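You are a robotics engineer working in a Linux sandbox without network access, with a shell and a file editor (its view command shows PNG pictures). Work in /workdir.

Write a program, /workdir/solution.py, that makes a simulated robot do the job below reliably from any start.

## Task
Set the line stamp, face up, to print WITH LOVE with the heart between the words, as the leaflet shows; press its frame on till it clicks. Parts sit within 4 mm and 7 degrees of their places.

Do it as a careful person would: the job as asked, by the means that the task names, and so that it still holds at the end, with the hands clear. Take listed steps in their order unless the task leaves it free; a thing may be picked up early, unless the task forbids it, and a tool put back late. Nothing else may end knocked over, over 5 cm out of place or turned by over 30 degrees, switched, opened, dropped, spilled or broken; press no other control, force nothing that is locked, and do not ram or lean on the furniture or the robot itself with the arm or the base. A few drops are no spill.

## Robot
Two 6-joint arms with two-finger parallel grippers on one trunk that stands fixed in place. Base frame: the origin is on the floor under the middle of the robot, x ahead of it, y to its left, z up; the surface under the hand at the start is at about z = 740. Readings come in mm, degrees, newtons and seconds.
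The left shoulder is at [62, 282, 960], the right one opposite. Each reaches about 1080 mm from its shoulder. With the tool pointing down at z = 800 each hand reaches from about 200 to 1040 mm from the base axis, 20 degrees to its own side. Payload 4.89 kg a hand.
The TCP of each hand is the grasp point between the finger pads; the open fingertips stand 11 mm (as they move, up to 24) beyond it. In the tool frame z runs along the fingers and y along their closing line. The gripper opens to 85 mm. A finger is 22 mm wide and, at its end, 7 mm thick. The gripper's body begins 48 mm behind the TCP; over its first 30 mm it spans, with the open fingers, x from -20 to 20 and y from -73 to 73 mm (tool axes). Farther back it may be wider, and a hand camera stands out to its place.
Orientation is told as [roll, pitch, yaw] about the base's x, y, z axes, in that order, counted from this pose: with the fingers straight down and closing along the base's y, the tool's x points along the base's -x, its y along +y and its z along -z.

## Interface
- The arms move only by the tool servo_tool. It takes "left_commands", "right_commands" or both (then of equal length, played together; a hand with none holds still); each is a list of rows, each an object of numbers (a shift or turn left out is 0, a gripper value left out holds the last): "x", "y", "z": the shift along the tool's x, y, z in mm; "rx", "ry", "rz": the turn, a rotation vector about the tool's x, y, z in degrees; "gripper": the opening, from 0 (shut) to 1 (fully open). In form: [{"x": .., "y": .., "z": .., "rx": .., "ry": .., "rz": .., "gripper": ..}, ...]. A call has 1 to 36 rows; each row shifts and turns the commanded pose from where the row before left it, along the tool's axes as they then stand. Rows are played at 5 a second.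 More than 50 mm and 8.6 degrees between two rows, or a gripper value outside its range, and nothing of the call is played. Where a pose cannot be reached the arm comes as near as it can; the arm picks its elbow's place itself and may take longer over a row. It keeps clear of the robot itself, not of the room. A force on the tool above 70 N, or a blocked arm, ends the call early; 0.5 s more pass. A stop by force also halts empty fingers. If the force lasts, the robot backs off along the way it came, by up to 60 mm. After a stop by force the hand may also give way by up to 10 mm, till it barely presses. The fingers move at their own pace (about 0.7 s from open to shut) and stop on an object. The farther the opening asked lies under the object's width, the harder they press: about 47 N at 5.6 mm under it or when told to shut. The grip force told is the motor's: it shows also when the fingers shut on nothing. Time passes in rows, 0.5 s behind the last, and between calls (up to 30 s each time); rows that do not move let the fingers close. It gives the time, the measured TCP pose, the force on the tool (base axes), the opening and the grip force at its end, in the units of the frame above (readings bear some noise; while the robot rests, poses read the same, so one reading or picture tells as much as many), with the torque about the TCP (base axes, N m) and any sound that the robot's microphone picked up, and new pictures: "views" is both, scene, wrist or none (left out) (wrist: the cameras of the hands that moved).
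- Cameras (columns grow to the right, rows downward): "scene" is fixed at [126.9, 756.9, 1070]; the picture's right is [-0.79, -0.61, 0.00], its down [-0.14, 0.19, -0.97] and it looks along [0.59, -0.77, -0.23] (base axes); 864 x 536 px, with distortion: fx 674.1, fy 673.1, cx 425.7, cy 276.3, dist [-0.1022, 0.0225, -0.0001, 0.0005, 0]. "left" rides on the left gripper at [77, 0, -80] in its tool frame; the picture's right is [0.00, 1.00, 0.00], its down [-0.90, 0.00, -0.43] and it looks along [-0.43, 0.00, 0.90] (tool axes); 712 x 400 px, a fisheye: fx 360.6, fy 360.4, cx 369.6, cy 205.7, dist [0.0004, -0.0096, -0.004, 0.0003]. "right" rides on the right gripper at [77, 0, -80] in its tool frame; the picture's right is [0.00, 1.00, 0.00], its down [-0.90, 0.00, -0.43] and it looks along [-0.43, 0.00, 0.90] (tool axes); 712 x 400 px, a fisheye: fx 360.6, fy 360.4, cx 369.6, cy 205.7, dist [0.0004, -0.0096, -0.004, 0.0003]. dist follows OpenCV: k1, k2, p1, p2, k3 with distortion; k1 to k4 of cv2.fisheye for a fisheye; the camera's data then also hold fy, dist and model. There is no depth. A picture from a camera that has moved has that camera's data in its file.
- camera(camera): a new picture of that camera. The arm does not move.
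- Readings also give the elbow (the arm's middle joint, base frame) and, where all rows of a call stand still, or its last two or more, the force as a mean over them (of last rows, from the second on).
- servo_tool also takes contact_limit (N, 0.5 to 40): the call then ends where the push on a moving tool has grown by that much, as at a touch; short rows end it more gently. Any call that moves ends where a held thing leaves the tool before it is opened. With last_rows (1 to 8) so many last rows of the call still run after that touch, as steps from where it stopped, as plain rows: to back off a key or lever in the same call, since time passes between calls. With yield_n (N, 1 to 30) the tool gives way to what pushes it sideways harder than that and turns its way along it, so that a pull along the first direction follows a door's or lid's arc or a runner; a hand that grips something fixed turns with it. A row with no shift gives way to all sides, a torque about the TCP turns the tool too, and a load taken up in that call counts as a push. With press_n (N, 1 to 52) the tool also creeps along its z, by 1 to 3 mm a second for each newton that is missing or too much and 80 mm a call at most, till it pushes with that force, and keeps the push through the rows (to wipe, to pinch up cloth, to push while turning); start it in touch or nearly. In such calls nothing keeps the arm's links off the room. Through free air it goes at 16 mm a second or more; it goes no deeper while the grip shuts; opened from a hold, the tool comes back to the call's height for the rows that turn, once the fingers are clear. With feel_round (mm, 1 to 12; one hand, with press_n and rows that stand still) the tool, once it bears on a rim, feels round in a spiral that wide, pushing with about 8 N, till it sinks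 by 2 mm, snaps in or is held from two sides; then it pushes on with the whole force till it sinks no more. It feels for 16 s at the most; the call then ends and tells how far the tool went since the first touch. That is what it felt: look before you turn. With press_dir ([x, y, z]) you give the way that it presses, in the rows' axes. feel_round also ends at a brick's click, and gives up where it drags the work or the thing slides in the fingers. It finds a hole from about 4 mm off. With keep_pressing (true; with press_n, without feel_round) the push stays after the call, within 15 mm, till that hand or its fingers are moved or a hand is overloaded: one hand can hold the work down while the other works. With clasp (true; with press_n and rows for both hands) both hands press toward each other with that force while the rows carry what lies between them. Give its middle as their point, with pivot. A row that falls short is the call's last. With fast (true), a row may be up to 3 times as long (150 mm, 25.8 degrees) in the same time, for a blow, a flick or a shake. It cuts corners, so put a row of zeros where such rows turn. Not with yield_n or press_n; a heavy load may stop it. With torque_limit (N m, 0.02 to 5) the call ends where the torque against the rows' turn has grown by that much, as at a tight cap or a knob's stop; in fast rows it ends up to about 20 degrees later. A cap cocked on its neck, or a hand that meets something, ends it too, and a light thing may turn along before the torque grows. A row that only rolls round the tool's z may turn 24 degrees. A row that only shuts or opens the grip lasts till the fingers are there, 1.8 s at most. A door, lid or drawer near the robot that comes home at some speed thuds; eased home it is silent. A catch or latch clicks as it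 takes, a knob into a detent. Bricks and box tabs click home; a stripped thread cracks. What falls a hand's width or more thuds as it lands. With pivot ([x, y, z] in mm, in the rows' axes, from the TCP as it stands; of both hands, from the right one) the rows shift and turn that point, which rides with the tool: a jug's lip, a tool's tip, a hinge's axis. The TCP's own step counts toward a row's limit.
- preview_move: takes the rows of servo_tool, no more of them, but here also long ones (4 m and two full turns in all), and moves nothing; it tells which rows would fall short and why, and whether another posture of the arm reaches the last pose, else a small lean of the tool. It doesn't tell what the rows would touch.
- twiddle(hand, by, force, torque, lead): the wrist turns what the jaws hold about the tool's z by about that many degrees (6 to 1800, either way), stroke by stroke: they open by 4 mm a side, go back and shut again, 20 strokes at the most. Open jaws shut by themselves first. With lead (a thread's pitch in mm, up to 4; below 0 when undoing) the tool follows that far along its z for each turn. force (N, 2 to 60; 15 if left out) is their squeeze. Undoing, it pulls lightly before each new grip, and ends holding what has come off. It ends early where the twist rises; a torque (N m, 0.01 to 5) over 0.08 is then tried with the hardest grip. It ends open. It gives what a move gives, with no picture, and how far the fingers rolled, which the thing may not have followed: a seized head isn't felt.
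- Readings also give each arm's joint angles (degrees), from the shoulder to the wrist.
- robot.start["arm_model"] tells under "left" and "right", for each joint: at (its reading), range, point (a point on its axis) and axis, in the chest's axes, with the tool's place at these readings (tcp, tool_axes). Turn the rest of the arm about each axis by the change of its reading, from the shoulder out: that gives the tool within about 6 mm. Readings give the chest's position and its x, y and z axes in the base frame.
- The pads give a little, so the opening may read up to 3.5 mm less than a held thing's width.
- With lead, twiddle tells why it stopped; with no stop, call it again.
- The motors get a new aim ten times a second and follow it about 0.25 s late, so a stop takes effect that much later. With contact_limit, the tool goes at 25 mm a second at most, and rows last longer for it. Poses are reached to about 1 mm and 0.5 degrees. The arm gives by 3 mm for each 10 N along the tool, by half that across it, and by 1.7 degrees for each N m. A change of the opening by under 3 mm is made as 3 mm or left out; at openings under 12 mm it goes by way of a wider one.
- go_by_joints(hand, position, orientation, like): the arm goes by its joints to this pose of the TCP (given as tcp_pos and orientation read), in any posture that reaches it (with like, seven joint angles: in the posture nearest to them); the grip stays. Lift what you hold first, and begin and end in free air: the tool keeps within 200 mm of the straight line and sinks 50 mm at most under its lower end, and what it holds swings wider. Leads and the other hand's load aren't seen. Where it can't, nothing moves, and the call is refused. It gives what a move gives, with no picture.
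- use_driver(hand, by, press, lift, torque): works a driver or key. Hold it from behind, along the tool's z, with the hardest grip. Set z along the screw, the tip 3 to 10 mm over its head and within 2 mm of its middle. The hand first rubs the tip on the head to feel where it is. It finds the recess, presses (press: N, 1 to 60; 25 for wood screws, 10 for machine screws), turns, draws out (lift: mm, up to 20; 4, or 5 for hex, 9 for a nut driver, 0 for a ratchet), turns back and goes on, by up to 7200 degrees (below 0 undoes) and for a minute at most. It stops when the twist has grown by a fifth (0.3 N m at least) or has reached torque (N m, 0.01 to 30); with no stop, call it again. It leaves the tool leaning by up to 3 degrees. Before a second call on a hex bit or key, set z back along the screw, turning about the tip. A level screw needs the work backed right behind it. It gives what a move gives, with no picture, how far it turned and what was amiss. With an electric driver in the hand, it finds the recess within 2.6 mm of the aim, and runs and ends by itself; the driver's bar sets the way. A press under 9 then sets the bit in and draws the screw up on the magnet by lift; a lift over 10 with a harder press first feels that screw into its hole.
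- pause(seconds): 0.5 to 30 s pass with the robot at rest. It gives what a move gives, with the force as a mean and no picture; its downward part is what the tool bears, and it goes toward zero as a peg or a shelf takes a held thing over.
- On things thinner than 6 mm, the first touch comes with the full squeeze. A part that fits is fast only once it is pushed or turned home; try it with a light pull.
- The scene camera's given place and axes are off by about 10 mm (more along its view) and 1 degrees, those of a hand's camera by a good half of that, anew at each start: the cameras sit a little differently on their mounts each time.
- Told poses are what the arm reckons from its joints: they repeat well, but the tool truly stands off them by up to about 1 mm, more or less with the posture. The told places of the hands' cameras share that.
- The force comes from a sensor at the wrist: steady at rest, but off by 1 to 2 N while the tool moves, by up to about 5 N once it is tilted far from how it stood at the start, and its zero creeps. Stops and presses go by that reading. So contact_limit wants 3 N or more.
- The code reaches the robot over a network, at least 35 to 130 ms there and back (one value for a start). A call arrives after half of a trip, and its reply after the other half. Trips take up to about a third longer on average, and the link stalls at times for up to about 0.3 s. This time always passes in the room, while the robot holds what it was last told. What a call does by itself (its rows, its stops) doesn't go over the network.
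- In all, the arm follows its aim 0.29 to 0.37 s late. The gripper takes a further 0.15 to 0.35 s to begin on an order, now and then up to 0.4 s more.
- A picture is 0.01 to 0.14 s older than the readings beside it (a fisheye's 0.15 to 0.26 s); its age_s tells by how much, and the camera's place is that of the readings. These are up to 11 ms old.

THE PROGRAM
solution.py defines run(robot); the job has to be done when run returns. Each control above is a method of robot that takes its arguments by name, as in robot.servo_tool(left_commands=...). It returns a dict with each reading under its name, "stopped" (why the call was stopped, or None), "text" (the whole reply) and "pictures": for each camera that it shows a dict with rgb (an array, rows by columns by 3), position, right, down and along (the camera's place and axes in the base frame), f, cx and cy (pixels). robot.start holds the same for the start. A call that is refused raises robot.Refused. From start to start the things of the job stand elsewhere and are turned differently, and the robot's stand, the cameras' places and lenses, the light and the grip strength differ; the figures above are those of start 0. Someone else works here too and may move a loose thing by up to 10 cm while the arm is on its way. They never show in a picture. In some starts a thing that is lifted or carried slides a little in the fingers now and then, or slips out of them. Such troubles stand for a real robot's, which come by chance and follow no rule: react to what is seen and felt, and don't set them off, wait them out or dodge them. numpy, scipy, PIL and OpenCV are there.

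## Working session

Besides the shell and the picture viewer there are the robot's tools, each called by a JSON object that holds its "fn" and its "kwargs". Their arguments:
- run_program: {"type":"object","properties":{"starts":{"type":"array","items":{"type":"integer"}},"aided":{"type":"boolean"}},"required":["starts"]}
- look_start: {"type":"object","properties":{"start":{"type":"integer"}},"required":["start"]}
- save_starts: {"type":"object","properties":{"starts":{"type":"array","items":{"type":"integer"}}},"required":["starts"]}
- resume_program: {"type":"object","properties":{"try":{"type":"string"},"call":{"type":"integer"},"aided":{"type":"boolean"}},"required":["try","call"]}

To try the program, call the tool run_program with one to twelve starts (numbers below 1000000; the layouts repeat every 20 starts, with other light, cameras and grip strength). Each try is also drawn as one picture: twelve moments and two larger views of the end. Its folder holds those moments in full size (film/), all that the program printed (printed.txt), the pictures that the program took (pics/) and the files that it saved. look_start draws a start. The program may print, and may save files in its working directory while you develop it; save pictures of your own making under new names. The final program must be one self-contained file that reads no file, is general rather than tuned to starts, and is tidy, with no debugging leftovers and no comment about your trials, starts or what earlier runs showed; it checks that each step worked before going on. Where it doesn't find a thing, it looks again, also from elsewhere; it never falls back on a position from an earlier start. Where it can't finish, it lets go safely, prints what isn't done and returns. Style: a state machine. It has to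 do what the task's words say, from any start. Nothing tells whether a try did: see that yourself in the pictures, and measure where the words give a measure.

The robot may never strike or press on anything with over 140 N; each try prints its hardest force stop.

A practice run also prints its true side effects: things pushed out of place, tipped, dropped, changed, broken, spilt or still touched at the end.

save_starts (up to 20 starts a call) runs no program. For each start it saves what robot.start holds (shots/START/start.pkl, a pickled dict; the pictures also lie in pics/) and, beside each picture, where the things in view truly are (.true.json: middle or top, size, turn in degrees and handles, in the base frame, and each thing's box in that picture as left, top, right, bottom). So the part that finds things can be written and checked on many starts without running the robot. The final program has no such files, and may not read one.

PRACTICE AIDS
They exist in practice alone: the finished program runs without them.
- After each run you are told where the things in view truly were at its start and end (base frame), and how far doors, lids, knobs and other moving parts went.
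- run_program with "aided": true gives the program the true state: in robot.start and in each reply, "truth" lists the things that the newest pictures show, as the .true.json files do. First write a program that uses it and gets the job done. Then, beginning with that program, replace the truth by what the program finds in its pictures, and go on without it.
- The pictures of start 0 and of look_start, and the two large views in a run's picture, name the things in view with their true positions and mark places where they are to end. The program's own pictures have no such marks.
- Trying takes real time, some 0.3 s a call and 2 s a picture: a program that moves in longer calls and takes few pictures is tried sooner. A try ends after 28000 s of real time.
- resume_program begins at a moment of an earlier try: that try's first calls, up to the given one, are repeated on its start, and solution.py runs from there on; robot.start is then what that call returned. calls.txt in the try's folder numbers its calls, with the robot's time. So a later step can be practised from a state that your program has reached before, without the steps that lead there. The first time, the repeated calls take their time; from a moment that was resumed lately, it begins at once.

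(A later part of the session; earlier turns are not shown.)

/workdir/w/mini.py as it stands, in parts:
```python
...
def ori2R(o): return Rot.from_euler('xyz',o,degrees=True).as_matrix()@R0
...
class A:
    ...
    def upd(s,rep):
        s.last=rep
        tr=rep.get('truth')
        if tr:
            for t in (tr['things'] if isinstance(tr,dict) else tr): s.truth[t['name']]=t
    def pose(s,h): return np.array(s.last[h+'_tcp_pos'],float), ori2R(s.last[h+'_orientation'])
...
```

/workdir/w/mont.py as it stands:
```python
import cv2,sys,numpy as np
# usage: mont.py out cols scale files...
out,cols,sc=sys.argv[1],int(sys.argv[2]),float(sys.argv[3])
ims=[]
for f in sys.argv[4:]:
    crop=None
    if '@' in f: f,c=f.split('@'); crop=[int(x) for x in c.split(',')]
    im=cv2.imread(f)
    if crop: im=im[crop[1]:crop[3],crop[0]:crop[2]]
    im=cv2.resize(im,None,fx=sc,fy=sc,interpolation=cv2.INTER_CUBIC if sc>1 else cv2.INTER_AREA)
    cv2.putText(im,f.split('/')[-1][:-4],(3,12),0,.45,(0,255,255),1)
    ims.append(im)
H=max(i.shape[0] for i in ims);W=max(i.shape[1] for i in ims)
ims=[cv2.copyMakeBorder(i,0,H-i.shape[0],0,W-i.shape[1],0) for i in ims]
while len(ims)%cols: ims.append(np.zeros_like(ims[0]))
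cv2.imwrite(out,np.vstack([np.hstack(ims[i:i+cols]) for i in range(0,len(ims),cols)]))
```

{"fn": "run_program", "kwargs": {"starts": [9], "aided": true}}

```text
start 9: the program ran to its end; ended at 157 s after 128 calls; force stops 0; side effects: none; picture: runs/004_start9/film.png
truly, at the start (base frame, mm): stamp mount middle [772.0, -18.0, 752.0], turned -90.0 degrees; letter w type block middle [745.0, 247.0, 758.0], turned -90.0 degrees; letter i type block middle [606.0, 227.0, 752.0], turned -55.0 degrees; letter t type block middle [662.0, 16.0, 752.0], turned -84.0 degrees; letter h type block middle [691.0, 70.0, 752.0], turned -20.0 degrees; heart type block middle [923.0, 336.0, 752.0], turned 158.0 degrees; letter l type block middle [745.0, 179.0, 758.0], turned 90.0 degrees; letter o type block middle [970.0, 179.0, 752.0], turned -86.0 degrees; letter v type block middle [595.0, 113.0, 752.0], turned -44.0 degrees; letter e type block middle [745.0, 315.0, 758.0], turned -90.0 degrees; stamp frame middle [704.0, -335.0, 757.0], turned -79.0 degrees; frame rest middle [704.0, -335.0, 746.0], turned -79.0 degrees; type board middle [745.0, 247.0, 743.0], turned -90.0 degrees
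truly, at the end (base frame, mm): stamp mount middle [772.0, -18.0, 752.0], turned -90.0 degrees; letter w type block middle [745.0, 247.0, 758.0], turned -90.0 degrees; letter i type block middle [606.0, 227.0, 752.0], turned -55.0 degrees; letter t type block middle [662.0, 16.0, 752.0], turned -84.0 degrees; letter h type block middle [691.0, 70.0, 752.0], turned -20.0 degrees; heart type block middle [923.0, 336.0, 752.0], turned 158.0 degrees; letter l type block middle [745.0, 179.0, 758.0], turned 90.0 degrees; letter o type block middle [970.0, 179.0, 752.0], turned -86.0 degrees; letter v type block middle [595.0, 113.0, 752.0], turned -44.0 degrees; letter e type block middle [745.0, 315.0, 758.0], turned -90.0 degrees; stamp frame middle [704.0, -335.0, 757.0], turned -79.0 degrees; frame rest middle [704.0, -335.0, 746.0], turned -79.0 degrees; line stamp leaflet middle [973.0, -120.0, 873.0], turned -94.0 degrees; end wall middle [775.0, -727.0, 783.0], turned -90.0 degrees
, 2.6, 0.5] open 85.0 0.0 stop None t 152.9
right go [ 651.7 -335.   947.7] err [-0.87  0.8  -0.39] [ 0.1 -0.1  0. ] F [-0.3, -0.1, 0.3] open 85.0 0.0 stop None t 155.6
right hand would fall short: row 1 (row 1: joint 3 at its end (1 is at the shoulder); short by 300.0 mm and 0.0 degrees; no clear posture reaches the last pose from here)
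{'stopped': None, 'text': 'every row is in reach', 'every row is in reach': '', 'truth': [{'name': 'stamp mount', 'centre': [772.0, -18.0, 752.0], 'size': [179.0, 46.0, 24.0], 'yaw': -90.0, 'tilt': 0, 'foot_top_z': [740.0, 764.0]}, {'name': 'letter w type block', 'centre': [745.0, 247.0, 758.0], 'size': [22.0, 25.0, 24.0], 'yaw': -90.0, 'tilt': 0, 'foot_top_z': [746.0, 770.0]}, {'name': 'letter i type block', 'centre': [606.0, 227.0, 752.0], 'size': [12.0, 25.0, 24.0], 'yaw': -55.0, 'tilt': 0, 'foot_top_z': [740.0, 764.0]}, {'name': 'letter t type block', 'centre': [662.0, 16.0, 752.0], 'size': [16.0, 25.0, 24.0], 'yaw': -84.0, 'tilt': 0, 'foot_top_z': [740.0, 764.0]}, {'name': 'letter h type block', 'centre': [691.0, 70.0, 752.0], 'size': [18.0, 25.0, 24.0], 'yaw': -20.0, 'tilt': 0, 'foot_top_z': [740.0, 764.0]}, {'name': 'heart type block', 'centre': [923.0, 336.0, 752.0], 'size': [20.0, 25.0, 24.0], 'yaw': 158.0, 'tilt': 0, 'foot_top_z': [740.0, 764.0]}, {'name': 'letter l type block', 'centre': [745.0, 179.0, 758.0], 'size': [14.0, 25.0, 24.0], 'yaw': 90.0, 'tilt': 0, 'foot_top_z': [746.0, 770.0]}, {'name': 'letter o type block', 'centre': [970.0, 179.0, 752.0], 'size': [19.0, 25.0, 24.0], 'yaw': -86.0, 'tilt': 0, 'foot_top_z': [740.0, 764.0]}, {'name': 'letter v type block', 'centre': [595.0, 113.0, 752.0], 'size': [17.0, 25.0, 24.0], 'yaw': -44.0, 'tilt': 0, 'foot_top_z': [740.0, 764.0]}, {'name': 'letter e type block', 'centre': [745.0, 315.0, 758.0], 'size': [15.0, 25.0, 24.0], 'yaw': -90.0, 'tilt': 0, 'foot_top_z': [746.0, 770.0]}, {'name': 'stamp frame', 'centre': [704.0, -335.0, 757.0], 'size': [179.0, 46.0, 9.0], 'yaw': -79.0, 'tilt': 0, 'foot_top_z': [753.0, 762.0]}, {'name': 'frame rest', 'centre': [704.0, -335.0, 746.0], 'size': [220.0, 110.0, 13.0], 'yaw':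 -79.0, 'tilt': 0, 'foot_top_z': [740.0, 753.0]}, {'name': 'line stamp leaflet', 'centre': [973.0, -120.0, 873.0], 'size': [420.0, 193.0, 265.0], 'yaw': -94.0, 'tilt': 0, 'foot_top_z': [740.0, 1005.0]}, {'name': 'end wall', 'centre': [775.0, -727.0, 783.0], 'size': [6.0, 76.0, 78.0], 'yaw': -90.0, 'tilt': 0, 'foot_top_z': [744.0, 822.0]}], 'pictures': {}}
```

```bash
cd /workdir; sed -n 1,50p runs/004_start9/printed.txt | cut -c1-150; grep -c . runs/004_start9/printed.txt;  cat > w/dump.py <<'EOF'
import sys,pickle,glob,cv2,os
d=sys.argv[1]
for f in glob.glob(d+'/*.pkl'):
    p=pickle.load(open(f,'rb'))[0]
    cv2.imwrite(f[:-4]+'.png',p['rgb'][:,:,::-1])
EOF
python3 w/dump.py runs/004_start9; D=runs/004_start9; python3 w/mont.py w/a.png 2 1.35 $D/m9.png $D/m10.png $D/m11.png $D/m13.png $D/m14.png $D/m3.png
```

```text
right go [ 450. -550. 1000.] err [ 0.   0.3 -0.2] [-0.2 -0.1 -0. ] F [0.2, 0.4, 0.1] open 85.0 0.0 stop None t 2.6
{'name': 'stamp mount', 'centre': [772.0, -18.0, 752.0], 'size': [179.0, 46.0, 24.0], 'yaw': -90.0, 'tilt': 0, 'foot_top_z': [740.0, 764.0]}
left go [600.   0. 900.] err [-0.3 -0.5 -0.5] [-0.1  0.   0. ] F [0.3, -0.6, -0.1] open 85.0 0.1 stop None t 5.5
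left go [600.   0. 900.] err [0.2 0.8 0.5] [0. 0. 0.] F [0.1, -0.3, -0.1] open 85.0 0.1 stop None t 6.5
left go [600.   0. 900.] err [ 0.7 -0.7 -0.4] [0. 0. 0.] F [-0.2, 0.3, 0.5] open 85.0 0.1 stop None t 7.4
left go [600.   0. 900.] err [-0.5 -0.1 -0.3] [0. 0. 0.] F [-0.4, -0.5, 0.5] open 85.0 0.1 stop None t 8.4
left go [600.   0. 900.] err [0.  0.6 0.6] [0. 0. 0.] F [-0.7, -0.5, -0.3] open 85.0 0.0 stop None t 9.4
left go [600.   0. 900.] err [-0.6 -0.5 -0.4] [0. 0. 0.] F [-0.4, -0.6, 0.6] open 85.0 0.1 stop None t 10.4
left go [600.   0. 900.] err [ 0.7 -0.1  0.4] [0. 0. 0.] F [0.0, -0.4, 0.3] open 85.0 0.0 stop None t 11.3
0.3 [600.7, -0.1, 900.4] [0.0, 0.0, 0.0]
0.3 [600.7, -0.1, 900.4] [0.0, 0.0, 0.0]
0.3 [600.2, 1.5, 900.4] [0.0, 0.0, 0.0]
0.3 [600.2, 1.4, 900.4] [0.0, 0.0, 0.0]
-0.3 [600.2, 1.4, 900.4] [0.0, 0.0, 0.0]
-0.3 [600.2, 1.4, 900.4] [0.0, 0.0, 0.0]
-0.3 [600.8, 0.1, 900.4] [0.0, 0.0, 0.0]
-0.3 [600.8, 0.2, 900.3] [0.0, 0.0, 0.0]
0 [600.8, 0.2, 900.3] [0.0, 0.0, 0.0]
0 [600.8, 0.2, 900.3] [0.0, 0.0, 0.0]
1 [600.8, 0.2, 900.3] 85.0 0.0 22.5
0.7 [600.8, 0.2, 900.3] 59.1 0.0 24.6
0.5 [600.8, 0.2, 900.3] 42.3 0.1 26.7
0.35 [600.8, 0.2, 900.3] 30.4 0.0 28.6
0.25 [600.8, 0.2, 900.3] 21.3 0.1 30.5
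0.1 [600.8, 0.2, 900.3] 8.8 0.1 32.5
0 [600.8, 0.2, 900.3] 0.0 32.5 34.4
1 [600.8, 0.2, 900.3] 85.0 0.0 36.9
left go [774.5 -13.7 853.4] err [ 0.15 -0.05  0.86] [ 0.2 -0.1  0.1] F [-0.6, -0.3, 0.1] open 85.0 0.1 stop None t 40.8
left go [773.9 -21.2 835.4] err [ 0.04  0.12 -0.39] [-0.1 -0.1 -0.2] F [-0.2, -0.5, 0.2] open 85.0 0.0 stop None t 44.3
left go [780.  -18.  826.4] err [-0.62  0.2   0.33] [-0.1 -0.1  0.2] F [-0.1, -0.4, 0.5] open 85.0 0.0 stop None t 47.8
left go [743.3 -18.  839.2] err [ 0.05  0.2  -0.64] [ 0.1  -0.   -0.28] F [-0.3, -0.4, -0.5] open 85.0 0.1 stop None t 50.3
left go [806.2 -18.  846.9] err [-13.89   0.4   -1.75] [ 0.3  -9.2   0.02] F [0.0, -0.5, 1.1] open 85.0 0.0 stop None t 53.4
left go [773.9 -14.8 835.4] err [ 0.14 -0.12 -0.39] [-0.2  0.2  0.1] F [0.7, -0.3, 0.6] open 85.0 0.0 stop None t 56.9
left go [774.5 -22.3 853.4] err [ 0.45 -0.25  0.16] [ 0.2  0.1 -0.3] F [0.0, -0.4, -0.2] open 85.0 0.0 stop None t 60.4
left go [789.1  11.5 856.9] err [-0.75 -0.03  0.56] [-0.08 -0.2   0.18] F [1.3, -1.5, 0.5] open 85.0 0.0 stop None t 64.1
left go [719.7 -18.  952.7] err [0.73 0.1  0.01] [ 0.1 -0.  -0.2] F [-0.2, -0.3, -0.1] open 85.0 0.1 stop None t 67.8
left go [720.4 -17.8 830. ] err [-0.4  0.2  0.6] [0. 0. 0.] F [-0.4, -0.6, 0.6] open 85.0 0.0 stop None t 70.5
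left go [790.8 -78.  803.8] err [ 0.5  -0.7  -0.51] [-0.   0.1  0.2] F [-0.2, 0.0, 0.6] open 85.0 0.0 stop None t 71.8
left go [790.9 -78.1 830. ] err [-0.1  0.   0.3] [0. 0. 0.] F [-0.3, -0.8, 0.2] open 85.0 0.0 stop None t 74.0
left go [790.8  42.  803.8] err [0.1  0.3  0.19] [0.2 0.  0.2] F [0.1, -1.0, 0.5] open 85.0 0.1 stop None t 75.7
left go [790.9  42.1 830. ] err [-0.1 -0.1  0.3] [0. 0. 0.] F [-0.2, -1.0, 0.3] open 85.0 0.0 stop None t 77.8
left go [776.7  36.4 807.3] err [ 0.18 -0.28  0.05] [-0.07 -0.    0.1 ] F [0.9, 0.0, 0.1] open 85.0 0.1 stop None t 80.0
left go [776.9  36.2 830. ] err [0.4 0.1 0.4] [-0.1 -0.1 -0. ] F [0.2, -1.0, -0.1] open 85.0 0.2 stop None t 82.1
left go [776.7 -72.4 807.3] err [-0.02 -0.02 -0.35] [-0.25  0.   -0.19] F [-0.7, -0.2, 0.2] open 85.0 0.1 stop None t 85.5
left go [776.7 -72.2 830. ] err [0.2 0.1 0.2] [0. 0. 0.] F [-1.0, 0.7, 0.0] open 85.0 0.1 stop None t 87.6
left go [ 772.  -106.8  803.8] err [ 0.3  -0.2  -0.41] [ 0.   0.  -0.1] F [-0.5, -0.2, 0.3] open 85.0 0.0 stop None t 92.0
left go [ 772.3 -106.9  830. ] err [0.  0.  0.4] [-0.1 -0.   0. ] F [-0.6, -0.6, -0.6] open 85.0 0.0 stop None t 94.1
left go [772.   70.8 803.8] err [ 0.1   0.3  -0.91] [-0.2  0.2 -0.1] F [-0.1, -0.6, 0.0] open 85.0 0.0 stop None t 99.5
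left go [600.   0. 850.] err [-0.6  0.1 -1.1] [-0.3 -0.3  0.2] F [-0.1, -0.9, -0.1] open 85.0 0.1 stop None t 103.8
left go [748.7 247.  838.4] err [-0.51  0.3  -0.79] [0.2 0.  0.1] F [0.0, -1.0, 1.1] open 85.0 0.0 stop None t 106.1
65
```

View /workdir/w/a.png

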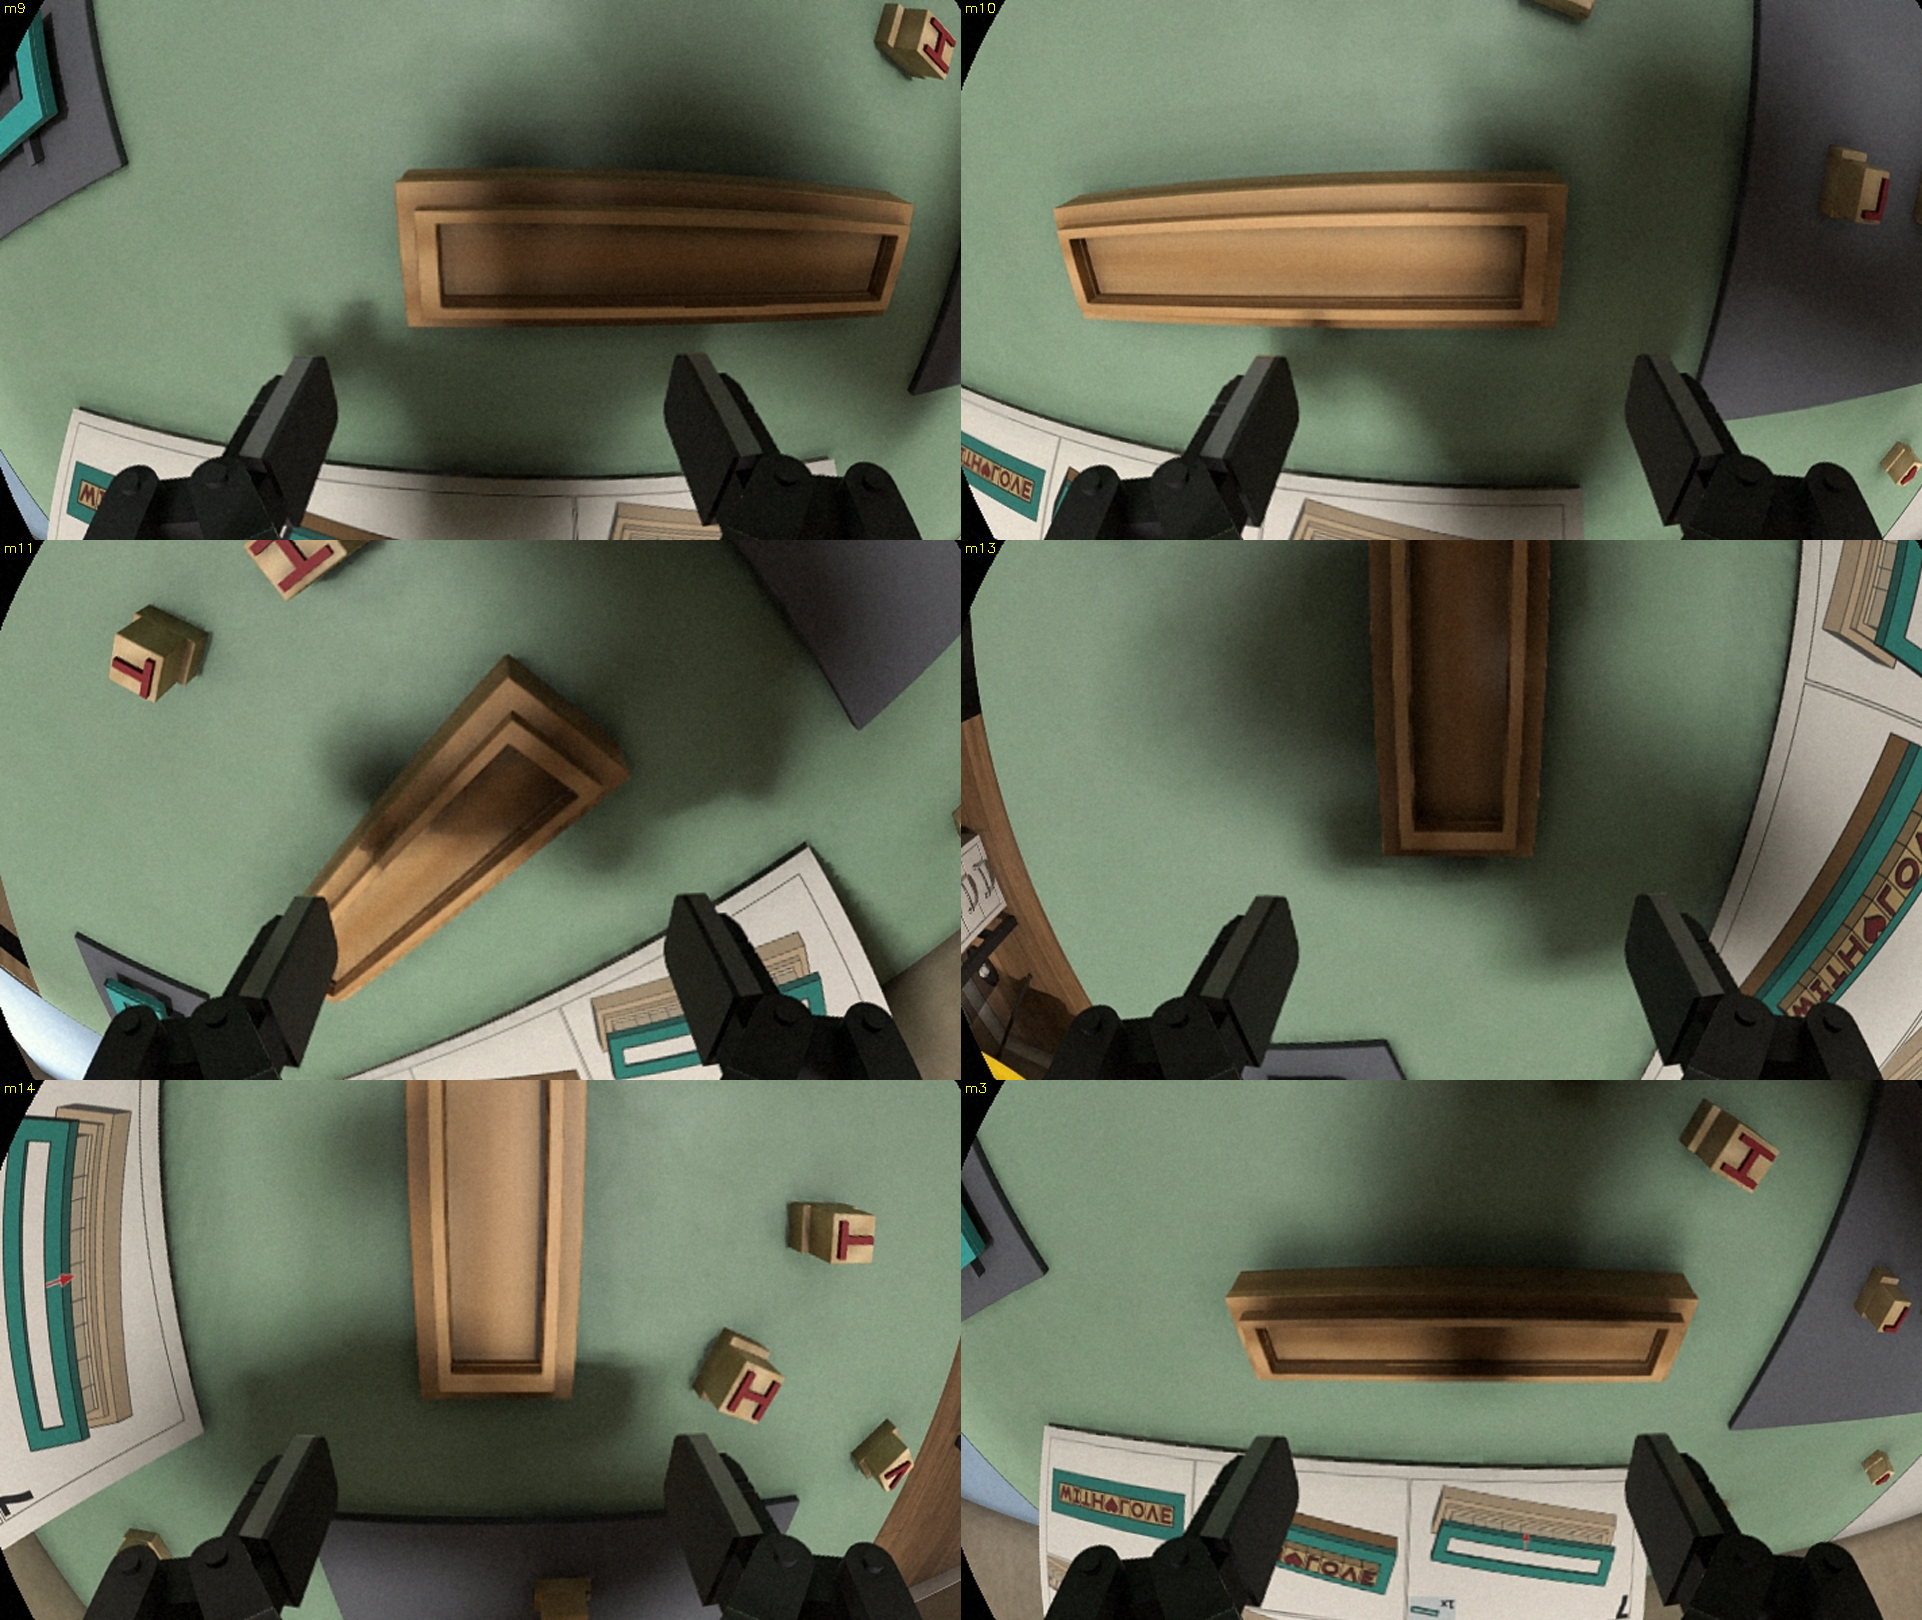

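```bash
cd /workdir; cat w/mini.py > solution.py; cat >> solution.py <<'EOF'
def run(robot):
    a=A(robot)
    p,R=a.pose('left')
    rows=a.rows('left',np.array([600,100,850.]),ori2R([0,0,0]))
    a.upd(robot.servo_tool(left_commands=rows))
    c=np.array([600,100,850.])
    def step(d,n=1,hold=0,**kw):
        nonlocal c
        d=np.array(d,float); c=c+d*n
        a.upd(robot.servo_tool(left_commands=[dict(x=-d[0],y=d[1],z=-d[2])]*n+[{}]*hold,**kw))
        print(d,n,hold,'cmd',(c-[600,100,850]).round(1),'err',(np.array(a.last['left_tcp_pos'])-c).round(1),a.last['left_orientation'],a.last['t'])
    step([0,0,0]); step([0,0,0],5)
    for i in range(12): step([0,.2,0])
    for i in range(12): step([0,-.2,0])
    for i in range(6): step([0,0,-2])
    for i in range(6): step([0,0,2])
    for i in range(4): step([0,0,-2],5); step([0,0,2],5)
    for i in range(3): step([0,0,-10],1,4); step([0,0,10],1,4)
    for i in range(5): step([1,0,0])
    for i in range(5): step([-1,0,0])
    for i in range(3): step([0,0,-2],5,contact_limit=5); step([0,0,2],5,contact_limit=5)
    for i in range(3): step([0,0,-2],5,yield_n=5); step([0,0,2],5,yield_n=5)
    for i in range(6):
        a.upd(robot.servo_tool(left_commands=[dict(rz=.15)])); print(a.last['left_tcp_pos'],a.last['left_orientation'],a.last['left_joint angles'])
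EOF
```

```text
(no output)
```

{"fn": "run_program", "kwargs": {"starts": [1]}}

```text
start 1: the program ran to its end; ended at 100 s after 81 calls; force stops 0; side effects: none; picture: runs/005_start1/film.png
truly, at the start (base frame, mm): stamp mount middle [723.0, -57.0, 752.0], turned 91.0 degrees; letter w type block middle [695.0, 284.0, 758.0], turned -141.0 degrees; letter i type block middle [665.0, 397.0, 752.0], turned -91.0 degrees; letter t type block middle [588.0, -17.0, 752.0], turned -113.0 degrees; letter h type block middle [496.0, 352.0, 752.0], turned -29.0 degrees; heart type block middle [654.0, 32.0, 752.0], turned -90.0 degrees; letter l type block middle [671.0, 211.0, 758.0], turned -102.0 degrees; letter o type block middle [742.0, 370.0, 755.0], turned -29.0 degrees; letter v type block middle [559.0, 88.0, 752.0], turned -8.0 degrees; letter e type block middle [621.0, 206.0, 758.0], turned 63.0 degrees; stamp frame middle [665.0, -369.0, 757.0], turned -118.0 degrees; type board middle [645.0, 247.0, 743.0], turned -90.0 degrees; frame rest middle [665.0, -369.0, 746.0], turned -118.0 degrees; line stamp leaflet middle [905.0, 18.0, 873.0], turned -90.0 degrees
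truly, at the end (base frame, mm): stamp mount middle [723.0, -57.0, 752.0], turned 91.0 degrees; letter w type block middle [695.0, 284.0, 758.0], turned -141.0 degrees; letter i type block middle [665.0, 397.0, 752.0], turned -91.0 degrees; letter t type block middle [588.0, -17.0, 752.0], turned -113.0 degrees; letter h type block middle [496.0, 352.0, 752.0], turned -29.0 degrees; heart type block middle [654.0, 32.0, 752.0], turned -90.0 degrees; letter l type block middle [671.0, 211.0, 758.0], turned -102.0 degrees; letter o type block middle [742.0, 370.0, 755.0], turned -29.0 degrees; letter v type block middle [559.0, 88.0, 752.0], turned -8.0 degrees; letter e type block middle [621.0, 206.0, 758.0], turned 63.0 degrees; stamp frame middle [665.0, -369.0, 757.0], turned -118.0 degrees; type board middle [645.0, 247.0, 743.0], turned -90.0 degrees; line stamp leaflet middle [905.0, 18.0, 873.0], turned -90.0 degrees; frame rest middle [665.0, -369.0, 746.0], turned -118.0 degrees
 4 cmd [0. 0. 0.] err [ 0.8 -0.3  0.1] [0.0, 0.0, 0.0] 57.1
[  0.   0. -10.] 1 4 cmd [  0.   0. -10.] err [ 0.6 -0.3  0.1] [0.0, 0.0, 0.0] 58.8
[ 0.  0. 10.] 1 4 cmd [0. 0. 0.] err [ 0.1 -0.3 -0.2] [0.0, 0.0, 0.0] 60.5
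[  0.   0. -10.] 1 4 cmd [  0.   0. -10.] err [ 0.3 -0.2 -0.3] [0.0, 0.0, 0.0] 62.3
[ 0.  0. 10.] 1 4 cmd [0. 0. 0.] err [ 0.6 -0.5  0. ] [0.0, 0.0, 0.0] 64.0
[1. 0. 0.] 1 0 cmd [1. 0. 0.] err [0.  0.3 0.2] [0.0, 0.0, 0.0] 64.9
[1. 0. 0.] 1 0 cmd [2. 0. 0.] err [-0.1  0.1 -0.1] [0.0, 0.0, 0.0] 66.0
[1. 0. 0.] 1 0 cmd [3. 0. 0.] err [ 0.1 -0.2 -0.2] [0.0, 0.0, 0.0] 66.9
[1. 0. 0.] 1 0 cmd [4. 0. 0.] err [ 0.7 -0.2 -0.1] [0.0, 0.0, 0.0] 67.8
[1. 0. 0.] 1 0 cmd [5. 0. 0.] err [ 0.7 -0.1 -0.3] [0.0, 0.0, 0.0] 68.7
[-1.  0.  0.] 1 0 cmd [4. 0. 0.] err [ 0.1 -0.2 -0.1] [0.0, 0.0, 0.0] 69.7
[-1.  0.  0.] 1 0 cmd [3. 0. 0.] err [ 0.5  0.5 -0.2] [0.0, 0.0, 0.0] 70.6
[-1.  0.  0.] 1 0 cmd [2. 0. 0.] err [ 0.8 -0.4 -0.1] [0.0, 0.0, 0.0] 71.5
[-1.  0.  0.] 1 0 cmd [1. 0. 0.] err [1.  0.3 0. ] [0.0, 0.0, 0.0] 72.4
[-1.  0.  0.] 1 0 cmd [0. 0. 0.] err [0.8 0.  0. ] [0.0, 0.0, 0.0] 73.3
[ 0.  0. -2.] 5 0 cmd [  0.   0. -10.] err [ 0.7 -0.1 -0.1] [0.0, 0.0, 0.0] 75.1
[0. 0. 2.] 5 0 cmd [0. 0. 0.] err [0.8 0.  0. ] [0.0, 0.0, 0.0] 76.8
[ 0.  0. -2.] 5 0 cmd [  0.   0. -10.] err [ 1.  -0.3  0.6] [0.0, 0.0, 0.0] 78.5
[0. 0. 2.] 5 0 cmd [0. 0. 0.] err [ 0.8  0.1 -0.2] [0.0, 0.0, 0.0] 80.2
[ 0.  0. -2.] 5 0 cmd [  0.   0. -10.] err [ 0.1  0.3 -0.3] [0.0, 0.0, 0.0] 81.9
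[0. 0. 2.] 5 0 cmd [0. 0. 0.] err [ 0.3  0.2 -0.5] [0.0, 0.0, 0.0] 83.7
[ 0.  0. -2.] 5 0 cmd [  0.   0. -10.] err [0.4 0.2 0.1] [0.0, 0.0, 0.0] 85.4
[0. 0. 2.] 5 0 cmd [0. 0. 0.] err [ 0.1  0.  -0.4] [0.0, 0.0, 0.0] 87.1
[ 0.  0. -2.] 5 0 cmd [  0.   0. -10.] err [ 0.5 -0.2  0.2] [0.0, 0.0, 0.0] 88.8
[0. 0. 2.] 5 0 cmd [0. 0. 0.] err [ 0.2 -0.3 -0.3] [0.0, 0.0, 0.0] 90.5
[ 0.  0. -2.] 5 0 cmd [  0.   0. -10.] err [ 0.8 -0.5  0.2] [0.0, 0.0, 0.0] 92.3
[0. 0. 2.] 5 0 cmd [0. 0. 0.] err [ 0.2 -0.4 -0.3] [0.0, 0.0, 0.0] 94.0
[600.3, 99.6, 849.7] [0.0, 0.0, 0.0] [18.3, 28.7, 0.0, 99.2, 128.0, 90.0, 18.3]
[600.3, 99.6, 849.7] [0.0, 0.0, 0.0] [18.3, 28.7, 0.0, 99.2, 128.0, 90.0, 18.3]
[600.2, 99.5, 849.7] [0.0, 0.0, -0.5] [18.3, 28.7, 0.0, 99.2, 128.0, 90.0, 17.8]
[600.3, 99.6, 849.7] [0.0, 0.0, -0.5] [18.3, 28.7, 0.0, 99.2, 128.0, 90.0, 17.8]
[600.3, 99.6, 849.7] [0.0, 0.0, -0.5] [18.3, 28.7, 0.0, 99.2, 128.0, 90.0, 17.8]
[600.2, 99.5, 849.7] [0.0, 0.0, -1.0] [18.3, 28.7, 0.0, 99.2, 128.0, 90.0, 17.3]
```

```bash
cd /workdir; cat runs/005*/printed.txt | sed 's/  */ /g'
```

```text
[0. 0. 0.] 1 0 cmd [0. 0. 0.] err [0.8 0.3 0.2] [0.0, 0.0, 0.0] 4.8
[0. 0. 0.] 5 0 cmd [0. 0. 0.] err [0.8 0.3 0.2] [0.0, 0.0, 0.0] 6.5
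[0. 0.2 0. ] 1 0 cmd [0. 0.2 0. ] err [0.8 0.1 0.2] [0.0, 0.0, 0.0] 7.5
[0. 0.2 0. ] 1 0 cmd [0. 0.4 0. ] err [ 0.8 -0.1 0.2] [0.0, 0.0, 0.0] 8.4
[0. 0.2 0. ] 1 0 cmd [0. 0.6 0. ] err [ 0.8 -0.3 0.2] [0.0, 0.0, 0.0] 9.4
[0. 0.2 0. ] 1 0 cmd [0. 0.8 0. ] err [ 0.8 -0.5 0.2] [0.0, 0.0, 0.0] 10.4
[0. 0.2 0. ] 1 0 cmd [0. 1. 0.] err [0.3 0.1 0.3] [0.0, 0.0, 0.0] 11.3
[0. 0.2 0. ] 1 0 cmd [0. 1.2 0. ] err [ 0.3 -0.1 0.2] [0.0, 0.0, 0.0] 12.2
[0. 0.2 0. ] 1 0 cmd [0. 1.4 0. ] err [ 0.3 -0.3 0.2] [0.0, 0.0, 0.0] 13.1
[0. 0.2 0. ] 1 0 cmd [0. 1.6 0. ] err [ 0.3 -0.5 0.2] [0.0, 0.0, 0.0] 14.1
[0. 0.2 0. ] 1 0 cmd [0. 1.8 0. ] err [1. 0.1 0.4] [0.0, 0.0, 0.0] 15.0
[0. 0.2 0. ] 1 0 cmd [0. 2. 0.] err [ 0.9 -0.2 0.4] [0.0, 0.0, 0.0] 15.9
[0. 0.2 0. ] 1 0 cmd [0. 2.2 0. ] err [ 0.9 -0.4 0.4] [0.0, 0.0, 0.0] 16.8
[0. 0.2 0. ] 1 0 cmd [0. 2.4 0. ] err [ 0.1 -0. 0.6] [0.0, 0.0, 0.0] 17.7
[ 0. -0.2 0. ] 1 0 cmd [0. 2.2 0. ] err [0.1 0.3 0.5] [0.0, 0.0, 0.0] 18.6
[ 0. -0.2 0. ] 1 0 cmd [0. 2. 0.] err [0.1 0.5 0.5] [0.0, 0.0, 0.0] 19.6
[ 0. -0.2 0. ] 1 0 cmd [0. 1.8 0. ] err [ 0.7 -0.1 0. ] [0.0, 0.0, 0.0] 20.5
[ 0. -0.2 0. ] 1 0 cmd [0. 1.6 0. ] err [0.7 0.2 0. ] [0.0, 0.0, 0.0] 21.4
[ 0. -0.2 0. ] 1 0 cmd [0. 1.4 0. ] err [0.7 0.4 0. ] [0.0, 0.0, 0.0] 22.3
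[ 0. -0.2 0. ] 1 0 cmd [0. 1.2 0. ] err [ 0.1 -0. 0.4] [0.0, 0.0, 0.0] 23.2
[ 0. -0.2 0. ] 1 0 cmd [0. 1. 0.] err [0.2 0.2 0.4] [0.0, 0.0, 0.0] 24.2
[ 0. -0.2 0. ] 1 0 cmd [0. 0.8 0. ] err [0.1 0.4 0.4] [0.0, 0.0, 0.0] 25.1
[ 0. -0.2 0. ] 1 0 cmd [0. 0.6 0. ] err [0.2 0.6 0.4] [0.0, 0.0, 0.0] 26.0
[ 0. -0.2 0. ] 1 0 cmd [0. 0.4 0. ] err [0.7 0. 0.3] [0.0, 0.0, 0.0] 26.9
[ 0. -0.2 0. ] 1 0 cmd [0. 0.2 0. ] err [0.8 0.2 0.3] [0.0, 0.0, 0.0] 27.9
[ 0. -0.2 0. ] 1 0 cmd [0. 0. 0.] err [0.8 0.3 0.3] [0.0, 0.0, 0.0] 28.8
[ 0. 0. -2.] 1 0 cmd [ 0. 0. -2.] err [0.9 0.2 0.2] [0.0, 0.0, 0.0] 29.7
[ 0. 0. -2.] 1 0 cmd [ 0. 0. -4.] err [0.9 0.3 0.2] [0.0, 0.0, 0.0] 30.6
[ 0. 0. -2.] 1 0 cmd [ 0. 0. -6.] err [0.9 0.2 0.2] [0.0, 0.0, 0.0] 31.5
[ 0. 0. -2.] 1 0 cmd [ 0. 0. -8.] err [ 0.9 0.4 -0.1] [0.0, 0.0, 0.0] 32.5
[ 0. 0. -2.] 1 0 cmd [ 0. 0. -10.] err [1. 0.2 0.1] [0.0, 0.0, 0.0] 33.4
[ 0. 0. -2.] 1 0 cmd [ 0. 0. -12.] err [ 1. 0.1 -0.1] [0.0, 0.0, 0.0] 34.3
[0. 0. 2.] 1 0 cmd [ 0. 0. -10.] err [1. 0.2 0.1] [0.0, 0.0, 0.0] 35.2
[0. 0. 2.] 1 0 cmd [ 0. 0. -8.] err [0.9 0. 0.3] [0.0, 0.0, 0.0] 36.1
[0. 0. 2.] 1 0 cmd [ 0. 0. -6.] err [0.8 0.2 0.2] [0.0, 0.0, 0.0] 37.0
[0. 0. 2.] 1 0 cmd [ 0. 0. -4.] err [ 1. 0.1 -0.1] [0.0, 0.0, 0.0] 38.1
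[0. 0. 2.] 1 0 cmd [ 0. 0. -2.] err [0.8 0.1 0.1] [0.0, 0.0, 0.0] 39.0
[0. 0. 2.] 1 0 cmd [0. 0. 0.] err [0.7 0.1 0.3] [0.0, 0.0, 0.0] 39.9
[ 0. 0. -2.] 5 0 cmd [ 0. 0. -10.] err [ 1. 0. -0.1] [0.0, 0.0, 0.0] 41.6
[0. 0. 2.] 5 0 cmd [0. 0. 0.] err [ 0.4 0.2 -0.2] [0.0, 0.0, 0.0] 43.4
[ 0. 0. -2.] 5 0 cmd [ 0. 0. -10.] err [0.8 0. 0.3] [0.0, 0.0, 0.0] 45.1
[0. 0. 2.] 5 0 cmd [0. 0. 0.] err [ 0.6 0. -0.1] [0.0, 0.0, 0.0] 46.8
[ 0. 0. -2.] 5 0 cmd [ 0. 0. -10.] err [ 0.9 -0.1 0.3] [0.0, 0.0, 0.0] 48.5
[0. 0. 2.] 5 0 cmd [0. 0. 0.] err [0.6 0. 0.1] [0.0, 0.0, 0.0] 50.2
[ 0. 0. -2.] 5 0 cmd [ 0. 0. -10.] err [ 1. -0.3 -0.3] [0.0, 0.0, 0.0] 52.0
[0. 0. 2.] 5 0 cmd [0. 0. 0.] err [ 0.6 -0.3 0.1] [0.0, 0.0, 0.0] 53.7
[ 0. 0. -10.] 1 4 cmd [ 0. 0. -10.] err [ 0.6 -0.1 -0.3] [0.0, 0.0, 0.0] 55.4
[ 0. 0. 10.] 1 4 cmd [0. 0. 0.] err [ 0.8 -0.3 0.1] [0.0, 0.0, 0.0] 57.1
[ 0. 0. -10.] 1 4 cmd [ 0. 0. -10.] err [ 0.6 -0.3 0.1] [0.0, 0.0, 0.0] 58.8
[ 0. 0. 10.] 1 4 cmd [0. 0. 0.] err [ 0.1 -0.3 -0.2] [0.0, 0.0, 0.0] 60.5
[ 0. 0. -10.] 1 4 cmd [ 0. 0. -10.] err [ 0.3 -0.2 -0.3] [0.0, 0.0, 0.0] 62.3
[ 0. 0. 10.] 1 4 cmd [0. 0. 0.] err [ 0.6 -0.5 0. ] [0.0, 0.0, 0.0] 64.0
[1. 0. 0.] 1 0 cmd [1. 0. 0.] err [0. 0.3 0.2] [0.0, 0.0, 0.0] 64.9
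[1. 0. 0.] 1 0 cmd [2. 0. 0.] err [-0.1 0.1 -0.1] [0.0, 0.0, 0.0] 66.0
[1. 0. 0.] 1 0 cmd [3. 0. 0.] err [ 0.1 -0.2 -0.2] [0.0, 0.0, 0.0] 66.9
[1. 0. 0.] 1 0 cmd [4. 0. 0.] err [ 0.7 -0.2 -0.1] [0.0, 0.0, 0.0] 67.8
[1. 0. 0.] 1 0 cmd [5. 0. 0.] err [ 0.7 -0.1 -0.3] [0.0, 0.0, 0.0] 68.7
[-1. 0. 0.] 1 0 cmd [4. 0. 0.] err [ 0.1 -0.2 -0.1] [0.0, 0.0, 0.0] 69.7
[-1. 0. 0.] 1 0 cmd [3. 0. 0.] err [ 0.5 0.5 -0.2] [0.0, 0.0, 0.0] 70.6
[-1. 0. 0.] 1 0 cmd [2. 0. 0.] err [ 0.8 -0.4 -0.1] [0.0, 0.0, 0.0] 71.5
[-1. 0. 0.] 1 0 cmd [1. 0. 0.] err [1. 0.3 0. ] [0.0, 0.0, 0.0] 72.4
[-1. 0. 0.] 1 0 cmd [0. 0. 0.] err [0.8 0. 0. ] [0.0, 0.0, 0.0] 73.3
[ 0. 0. -2.] 5 0 cmd [ 0. 0. -10.] err [ 0.7 -0.1 -0.1] [0.0, 0.0, 0.0] 75.1
[0. 0. 2.] 5 0 cmd [0. 0. 0.] err [0.8 0. 0. ] [0.0, 0.0, 0.0] 76.8
[ 0. 0. -2.] 5 0 cmd [ 0. 0. -10.] err [ 1. -0.3 0.6] [0.0, 0.0, 0.0] 78.5
[0. 0. 2.] 5 0 cmd [0. 0. 0.] err [ 0.8 0.1 -0.2] [0.0, 0.0, 0.0] 80.2
[ 0. 0. -2.] 5 0 cmd [ 0. 0. -10.] err [ 0.1 0.3 -0.3] [0.0, 0.0, 0.0] 81.9
[0. 0. 2.] 5 0 cmd [0. 0. 0.] err [ 0.3 0.2 -0.5] [0.0, 0.0, 0.0] 83.7
[ 0. 0. -2.] 5 0 cmd [ 0. 0. -10.] err [0.4 0.2 0.1] [0.0, 0.0, 0.0] 85.4
[0. 0. 2.] 5 0 cmd [0. 0. 0.] err [ 0.1 0. -0.4] [0.0, 0.0, 0.0] 87.1
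[ 0. 0. -2.] 5 0 cmd [ 0. 0. -10.] err [ 0.5 -0.2 0.2] [0.0, 0.0, 0.0] 88.8
[0. 0. 2.] 5 0 cmd [0. 0. 0.] err [ 0.2 -0.3 -0.3] [0.0, 0.0, 0.0] 90.5
[ 0. 0. -2.] 5 0 cmd [ 0. 0. -10.] err [ 0.8 -0.5 0.2] [0.0, 0.0, 0.0] 92.3
[0. 0. 2.] 5 0 cmd [0. 0. 0.] err [ 0.2 -0.4 -0.3] [0.0, 0.0, 0.0] 94.0
[600.3, 99.6, 849.7] [0.0, 0.0, 0.0] [18.3, 28.7, 0.0, 99.2, 128.0, 90.0, 18.3]
[600.3, 99.6, 849.7] [0.0, 0.0, 0.0] [18.3, 28.7, 0.0, 99.2, 128.0, 90.0, 18.3]
[600.2, 99.5, 849.7] [0.0, 0.0, -0.5] [18.3, 28.7, 0.0, 99.2, 128.0, 90.0, 17.8]
[600.3, 99.6, 849.7] [0.0, 0.0, -0.5] [18.3, 28.7, 0.0, 99.2, 128.0, 90.0, 17.8]
[600.3, 99.6, 849.7] [0.0, 0.0, -0.5] [18.3, 28.7, 0.0, 99.2, 128.0, 90.0, 17.8]
[600.2, 99.5, 849.7] [0.0, 0.0, -1.0] [18.3, 28.7, 0.0, 99.2, 128.0, 90.0, 17.3]
```

```bash
cd /workdir; cat > w/geo.py <<'EOF'
import numpy as np, cv2, pickle
from scipy.spatial.transform import Rotation as Rot
from scipy.optimize import least_squares
from scipy import ndimage as ndi
R0=np.diag([-1.,1,-1])
def ori2R(o): return Rot.from_euler('xyz',o,degrees=True).as_matrix()@R0
class V:
    def __init__(s,p,d=np.zeros(6)):
        s.p=p; s.rgb=p['rgb']; s.set(d)
    def set(s,d):
        p=s.p
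        R=np.array([p['right'],p['down'],p['along']],float).T
        u,_,vt=np.linalg.svd(R); R=u@vt
        s.R0=R; s.c0=np.array(p['position'],float)
        s.R=R@Rot.from_rotvec(d[3:6],degrees=True).as_matrix(); s.c=s.c0+R@d[:3]
        s.df=1+(d[6] if len(d)>6 else 0)
        return s
    def proj(s,X):
        p=s.p; k=p['dist']
        Y=(np.asarray(X,float)-s.c)@s.R
        r=np.hypot(Y[...,0],Y[...,1])+1e-9; t=np.arctan2(r,Y[...,2]); t2=t*t
        td=t*(1+t2*(k[0]+t2*(k[1]+t2*(k[2]+t2*k[3]))))*s.df
        return np.stack([p['cx']+p['f']*td*Y[...,0]/r,p['cy']+p['fy']*td*Y[...,1]/r],-1)
    def ray(s,uv):
        p=s.p; k=p['dist']; uv=np.asarray(uv,float)
        x=(uv[...,0]-p['cx'])/p['f']/s.df; y=(uv[...,1]-p['cy'])/p['fy']/s.df
        td=np.hypot(x,y)+1e-12; t=td.copy()
        for _ in range(8):
            t2=t*t; t=td/(1+t2*(k[0]+t2*(k[1]+t2*(k[2]+t2*k[3]))))
        return np.stack([np.sin(t)*x/td,np.sin(t)*y/td,np.cos(t)],-1)@s.R.T
    def onz(s,uv,z):
        d=s.ray(uv); return s.c+d*((z-s.c[2])/d[...,2])[...,None]
    def rect(s,o,ex,ey,w,h,res):
        a=np.arange(-w/2,w/2,1/res); b=np.arange(-h/2,h/2,1/res)
        X=np.asarray(o,float)+a[None,:,None]*np.asarray(ex,float)-b[:,None,None]*np.asarray(ey,float)
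        uv=s.proj(X).astype(np.float32)
        return cv2.remap(s.rgb,uv[...,0],uv[...,1],cv2.INTER_CUBIC)
def load(f):
    p,tr,rd=pickle.load(open(f,'rb')); return V(p),tr,rd
def save(f,im): cv2.imwrite(f,np.ascontiguousarray(im[:,:,::-1]))
EOF
cat > w/t1.py <<'EOF'
from geo import *
D='../runs/004_start9/'
for n in ['m0','m2','m6','fing100','f0','f2']:
    v,tr,rd=load(D+n+'.pkl'); h='right' if n[0]=='f' and n[1]!='i' else 'left'
    R=ori2R(rd[h+'_orientation']); print(n,R.T@(v.c-rd[h+'_tcp_pos']),(R.T@v.R).T.round(4).tolist(),v.p['f'],v.p['cx'],v.p['cy'],v.p['dist'])
# bundle adjust on glyph centroids
names=[f'm{i}' for i in range(15)]+[f'b{i}' for i in range(6)]
obs=[];Vs=[]
_,tr,_=load(D+'b5.pkl')
B=[t for n,t in tr.items() if 'type block' in n]
for n in names:
    v,_,_=load(D+n+'.pkl'); Vs.append(v)
    im=cv2.GaussianBlur(v.rgb.astype(np.float32),(0,0),.7)+6
    red=np.log(im[...,0]/im[...,1])
    m=(red>.62)&(np.log(im[...,1]/im[...,2])<.3)
    lab,k=ndi.label(m)
    for j,t in enumerate(B):
        X=np.array(t['centre'])+[0,0,12]; uv=v.proj(X)
        if not(25<uv[0]<690 and 25<uv[1]<280): continue
        best=None
        for i in range(1,k+1):
            yy,xx=np.nonzero(lab==i)
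            if len(xx)<40: continue
            P=v.onz(np.c_[xx,yy],X[2]); w=np.linalg.norm(P-v.c,axis=1)**3
            c=(P*w[:,None]).sum(0)/w.sum()
            if np.linalg.norm(c-X)<13 and (best is None or len(xx)>best[0]): best=(len(xx),v.proj(c))
        if best: obs.append((len(Vs)-1,j,best[1]))
print(len(obs))
def res(x):
    for v in Vs: v.set(x[:7])
    P=x[7:].reshape(-1,3)
    return np.concatenate([Vs[i].proj(P[j])-uv for i,j,uv in obs]+[(P-np.array([np.array(t['centre'])+[0,0,11.5] for t in B])).ravel()*.02])
x0=np.r_[np.zeros(7),np.array([np.array(t['centre'])+[0,0,12] for t in B]).ravel()]
r=least_squares(res,x0,loss='soft_l1',f_scale=.5)
print(r.x[:7].round(3)); print(np.median(abs(r.fun[:2*len(obs)])))
for t,p in zip(B,r.x[7:].reshape(-1,3)): print(t['name'],t['centre'],p.round(1))
EOF
cd w; python3 t1.py
```

```text
m0 [ 77.86644608  -0.16918152 -80.43592452] [[0.0004, 1.0, -0.0015], [-0.9026, -0.0003, -0.4304], [-0.4304, 0.0015, 0.9026]] 360.6 369.6 205.7 [ 0.0004 -0.0096 -0.004   0.0003]
m2 [ 76.46374487   0.73946809 -80.53240905] [[-0.0002, 1.0, 0.0001], [-0.9026, -0.0001, -0.4305], [-0.4305, -0.0002, 0.9026]] 360.6 369.6 205.7 [ 0.0004 -0.0096 -0.004   0.0003]
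m6 [ 76.28950539  -0.50670109 -80.36569307] [[0.0002, 1.0, 0.0007], [-0.903, 0.0005, -0.4297], [-0.4297, -0.0005, 0.903]] 360.6 369.6 205.7 [ 0.0004 -0.0096 -0.004   0.0003]
fing100 [ 76.6   0.6 -80.4] [[0.0002, 1.0, 0.0005], [-0.9024, 0.0004, -0.4309], [-0.4309, -0.0004, 0.9024]] 360.6 369.6 205.7 [ 0.0004 -0.0096 -0.004   0.0003]
f0 [ 77.   -0.6 -79.9] [[0.0008, 1.0, 0.0008], [-0.902, 0.001, -0.4317], [-0.4317, -0.0003, 0.902]] 360.6 369.6 205.7 [ 0.0004 -0.0096 -0.004   0.0003]
f2 [ 77.44378335   0.29657634 -79.92960942] [[-0.0003, 1.0, 0.0011], [-0.9028, 0.0002, -0.43], [-0.43, -0.0011, 0.9028]] 360.6 369.6 205.7 [ 0.0004 -0.0096 -0.004   0.0003]
42
[ 1.069e+00  3.147e+00 -9.150e-01 -3.130e-01 -4.900e-01  4.460e-01
 -1.000e-03]
0.16805440754517065
letter w type block [745.0, 247.0, 758.0] [745.3 247.7 770.6]
letter i type block [606.0, 227.0, 752.0] [607.9 227.6 764.7]
letter t type block [662.0, 16.0, 752.0] [665.1  16.9 763.9]
letter h type block [691.0, 70.0, 752.0] [691.4  70.1 764.1]
heart type block [923.0, 336.0, 752.0] [923.7 335.4 764.3]
letter l type block [745.0, 179.0, 758.0] [747.7 181.8 770.8]
letter o type block [970.0, 179.0, 752.0] [970.  179.  763.5]
letter v type block [595.0, 113.0, 752.0] [595.1 113.2 763.9]
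letter e type block [745.0, 315.0, 758.0] [745.7 314.4 770.4]
```

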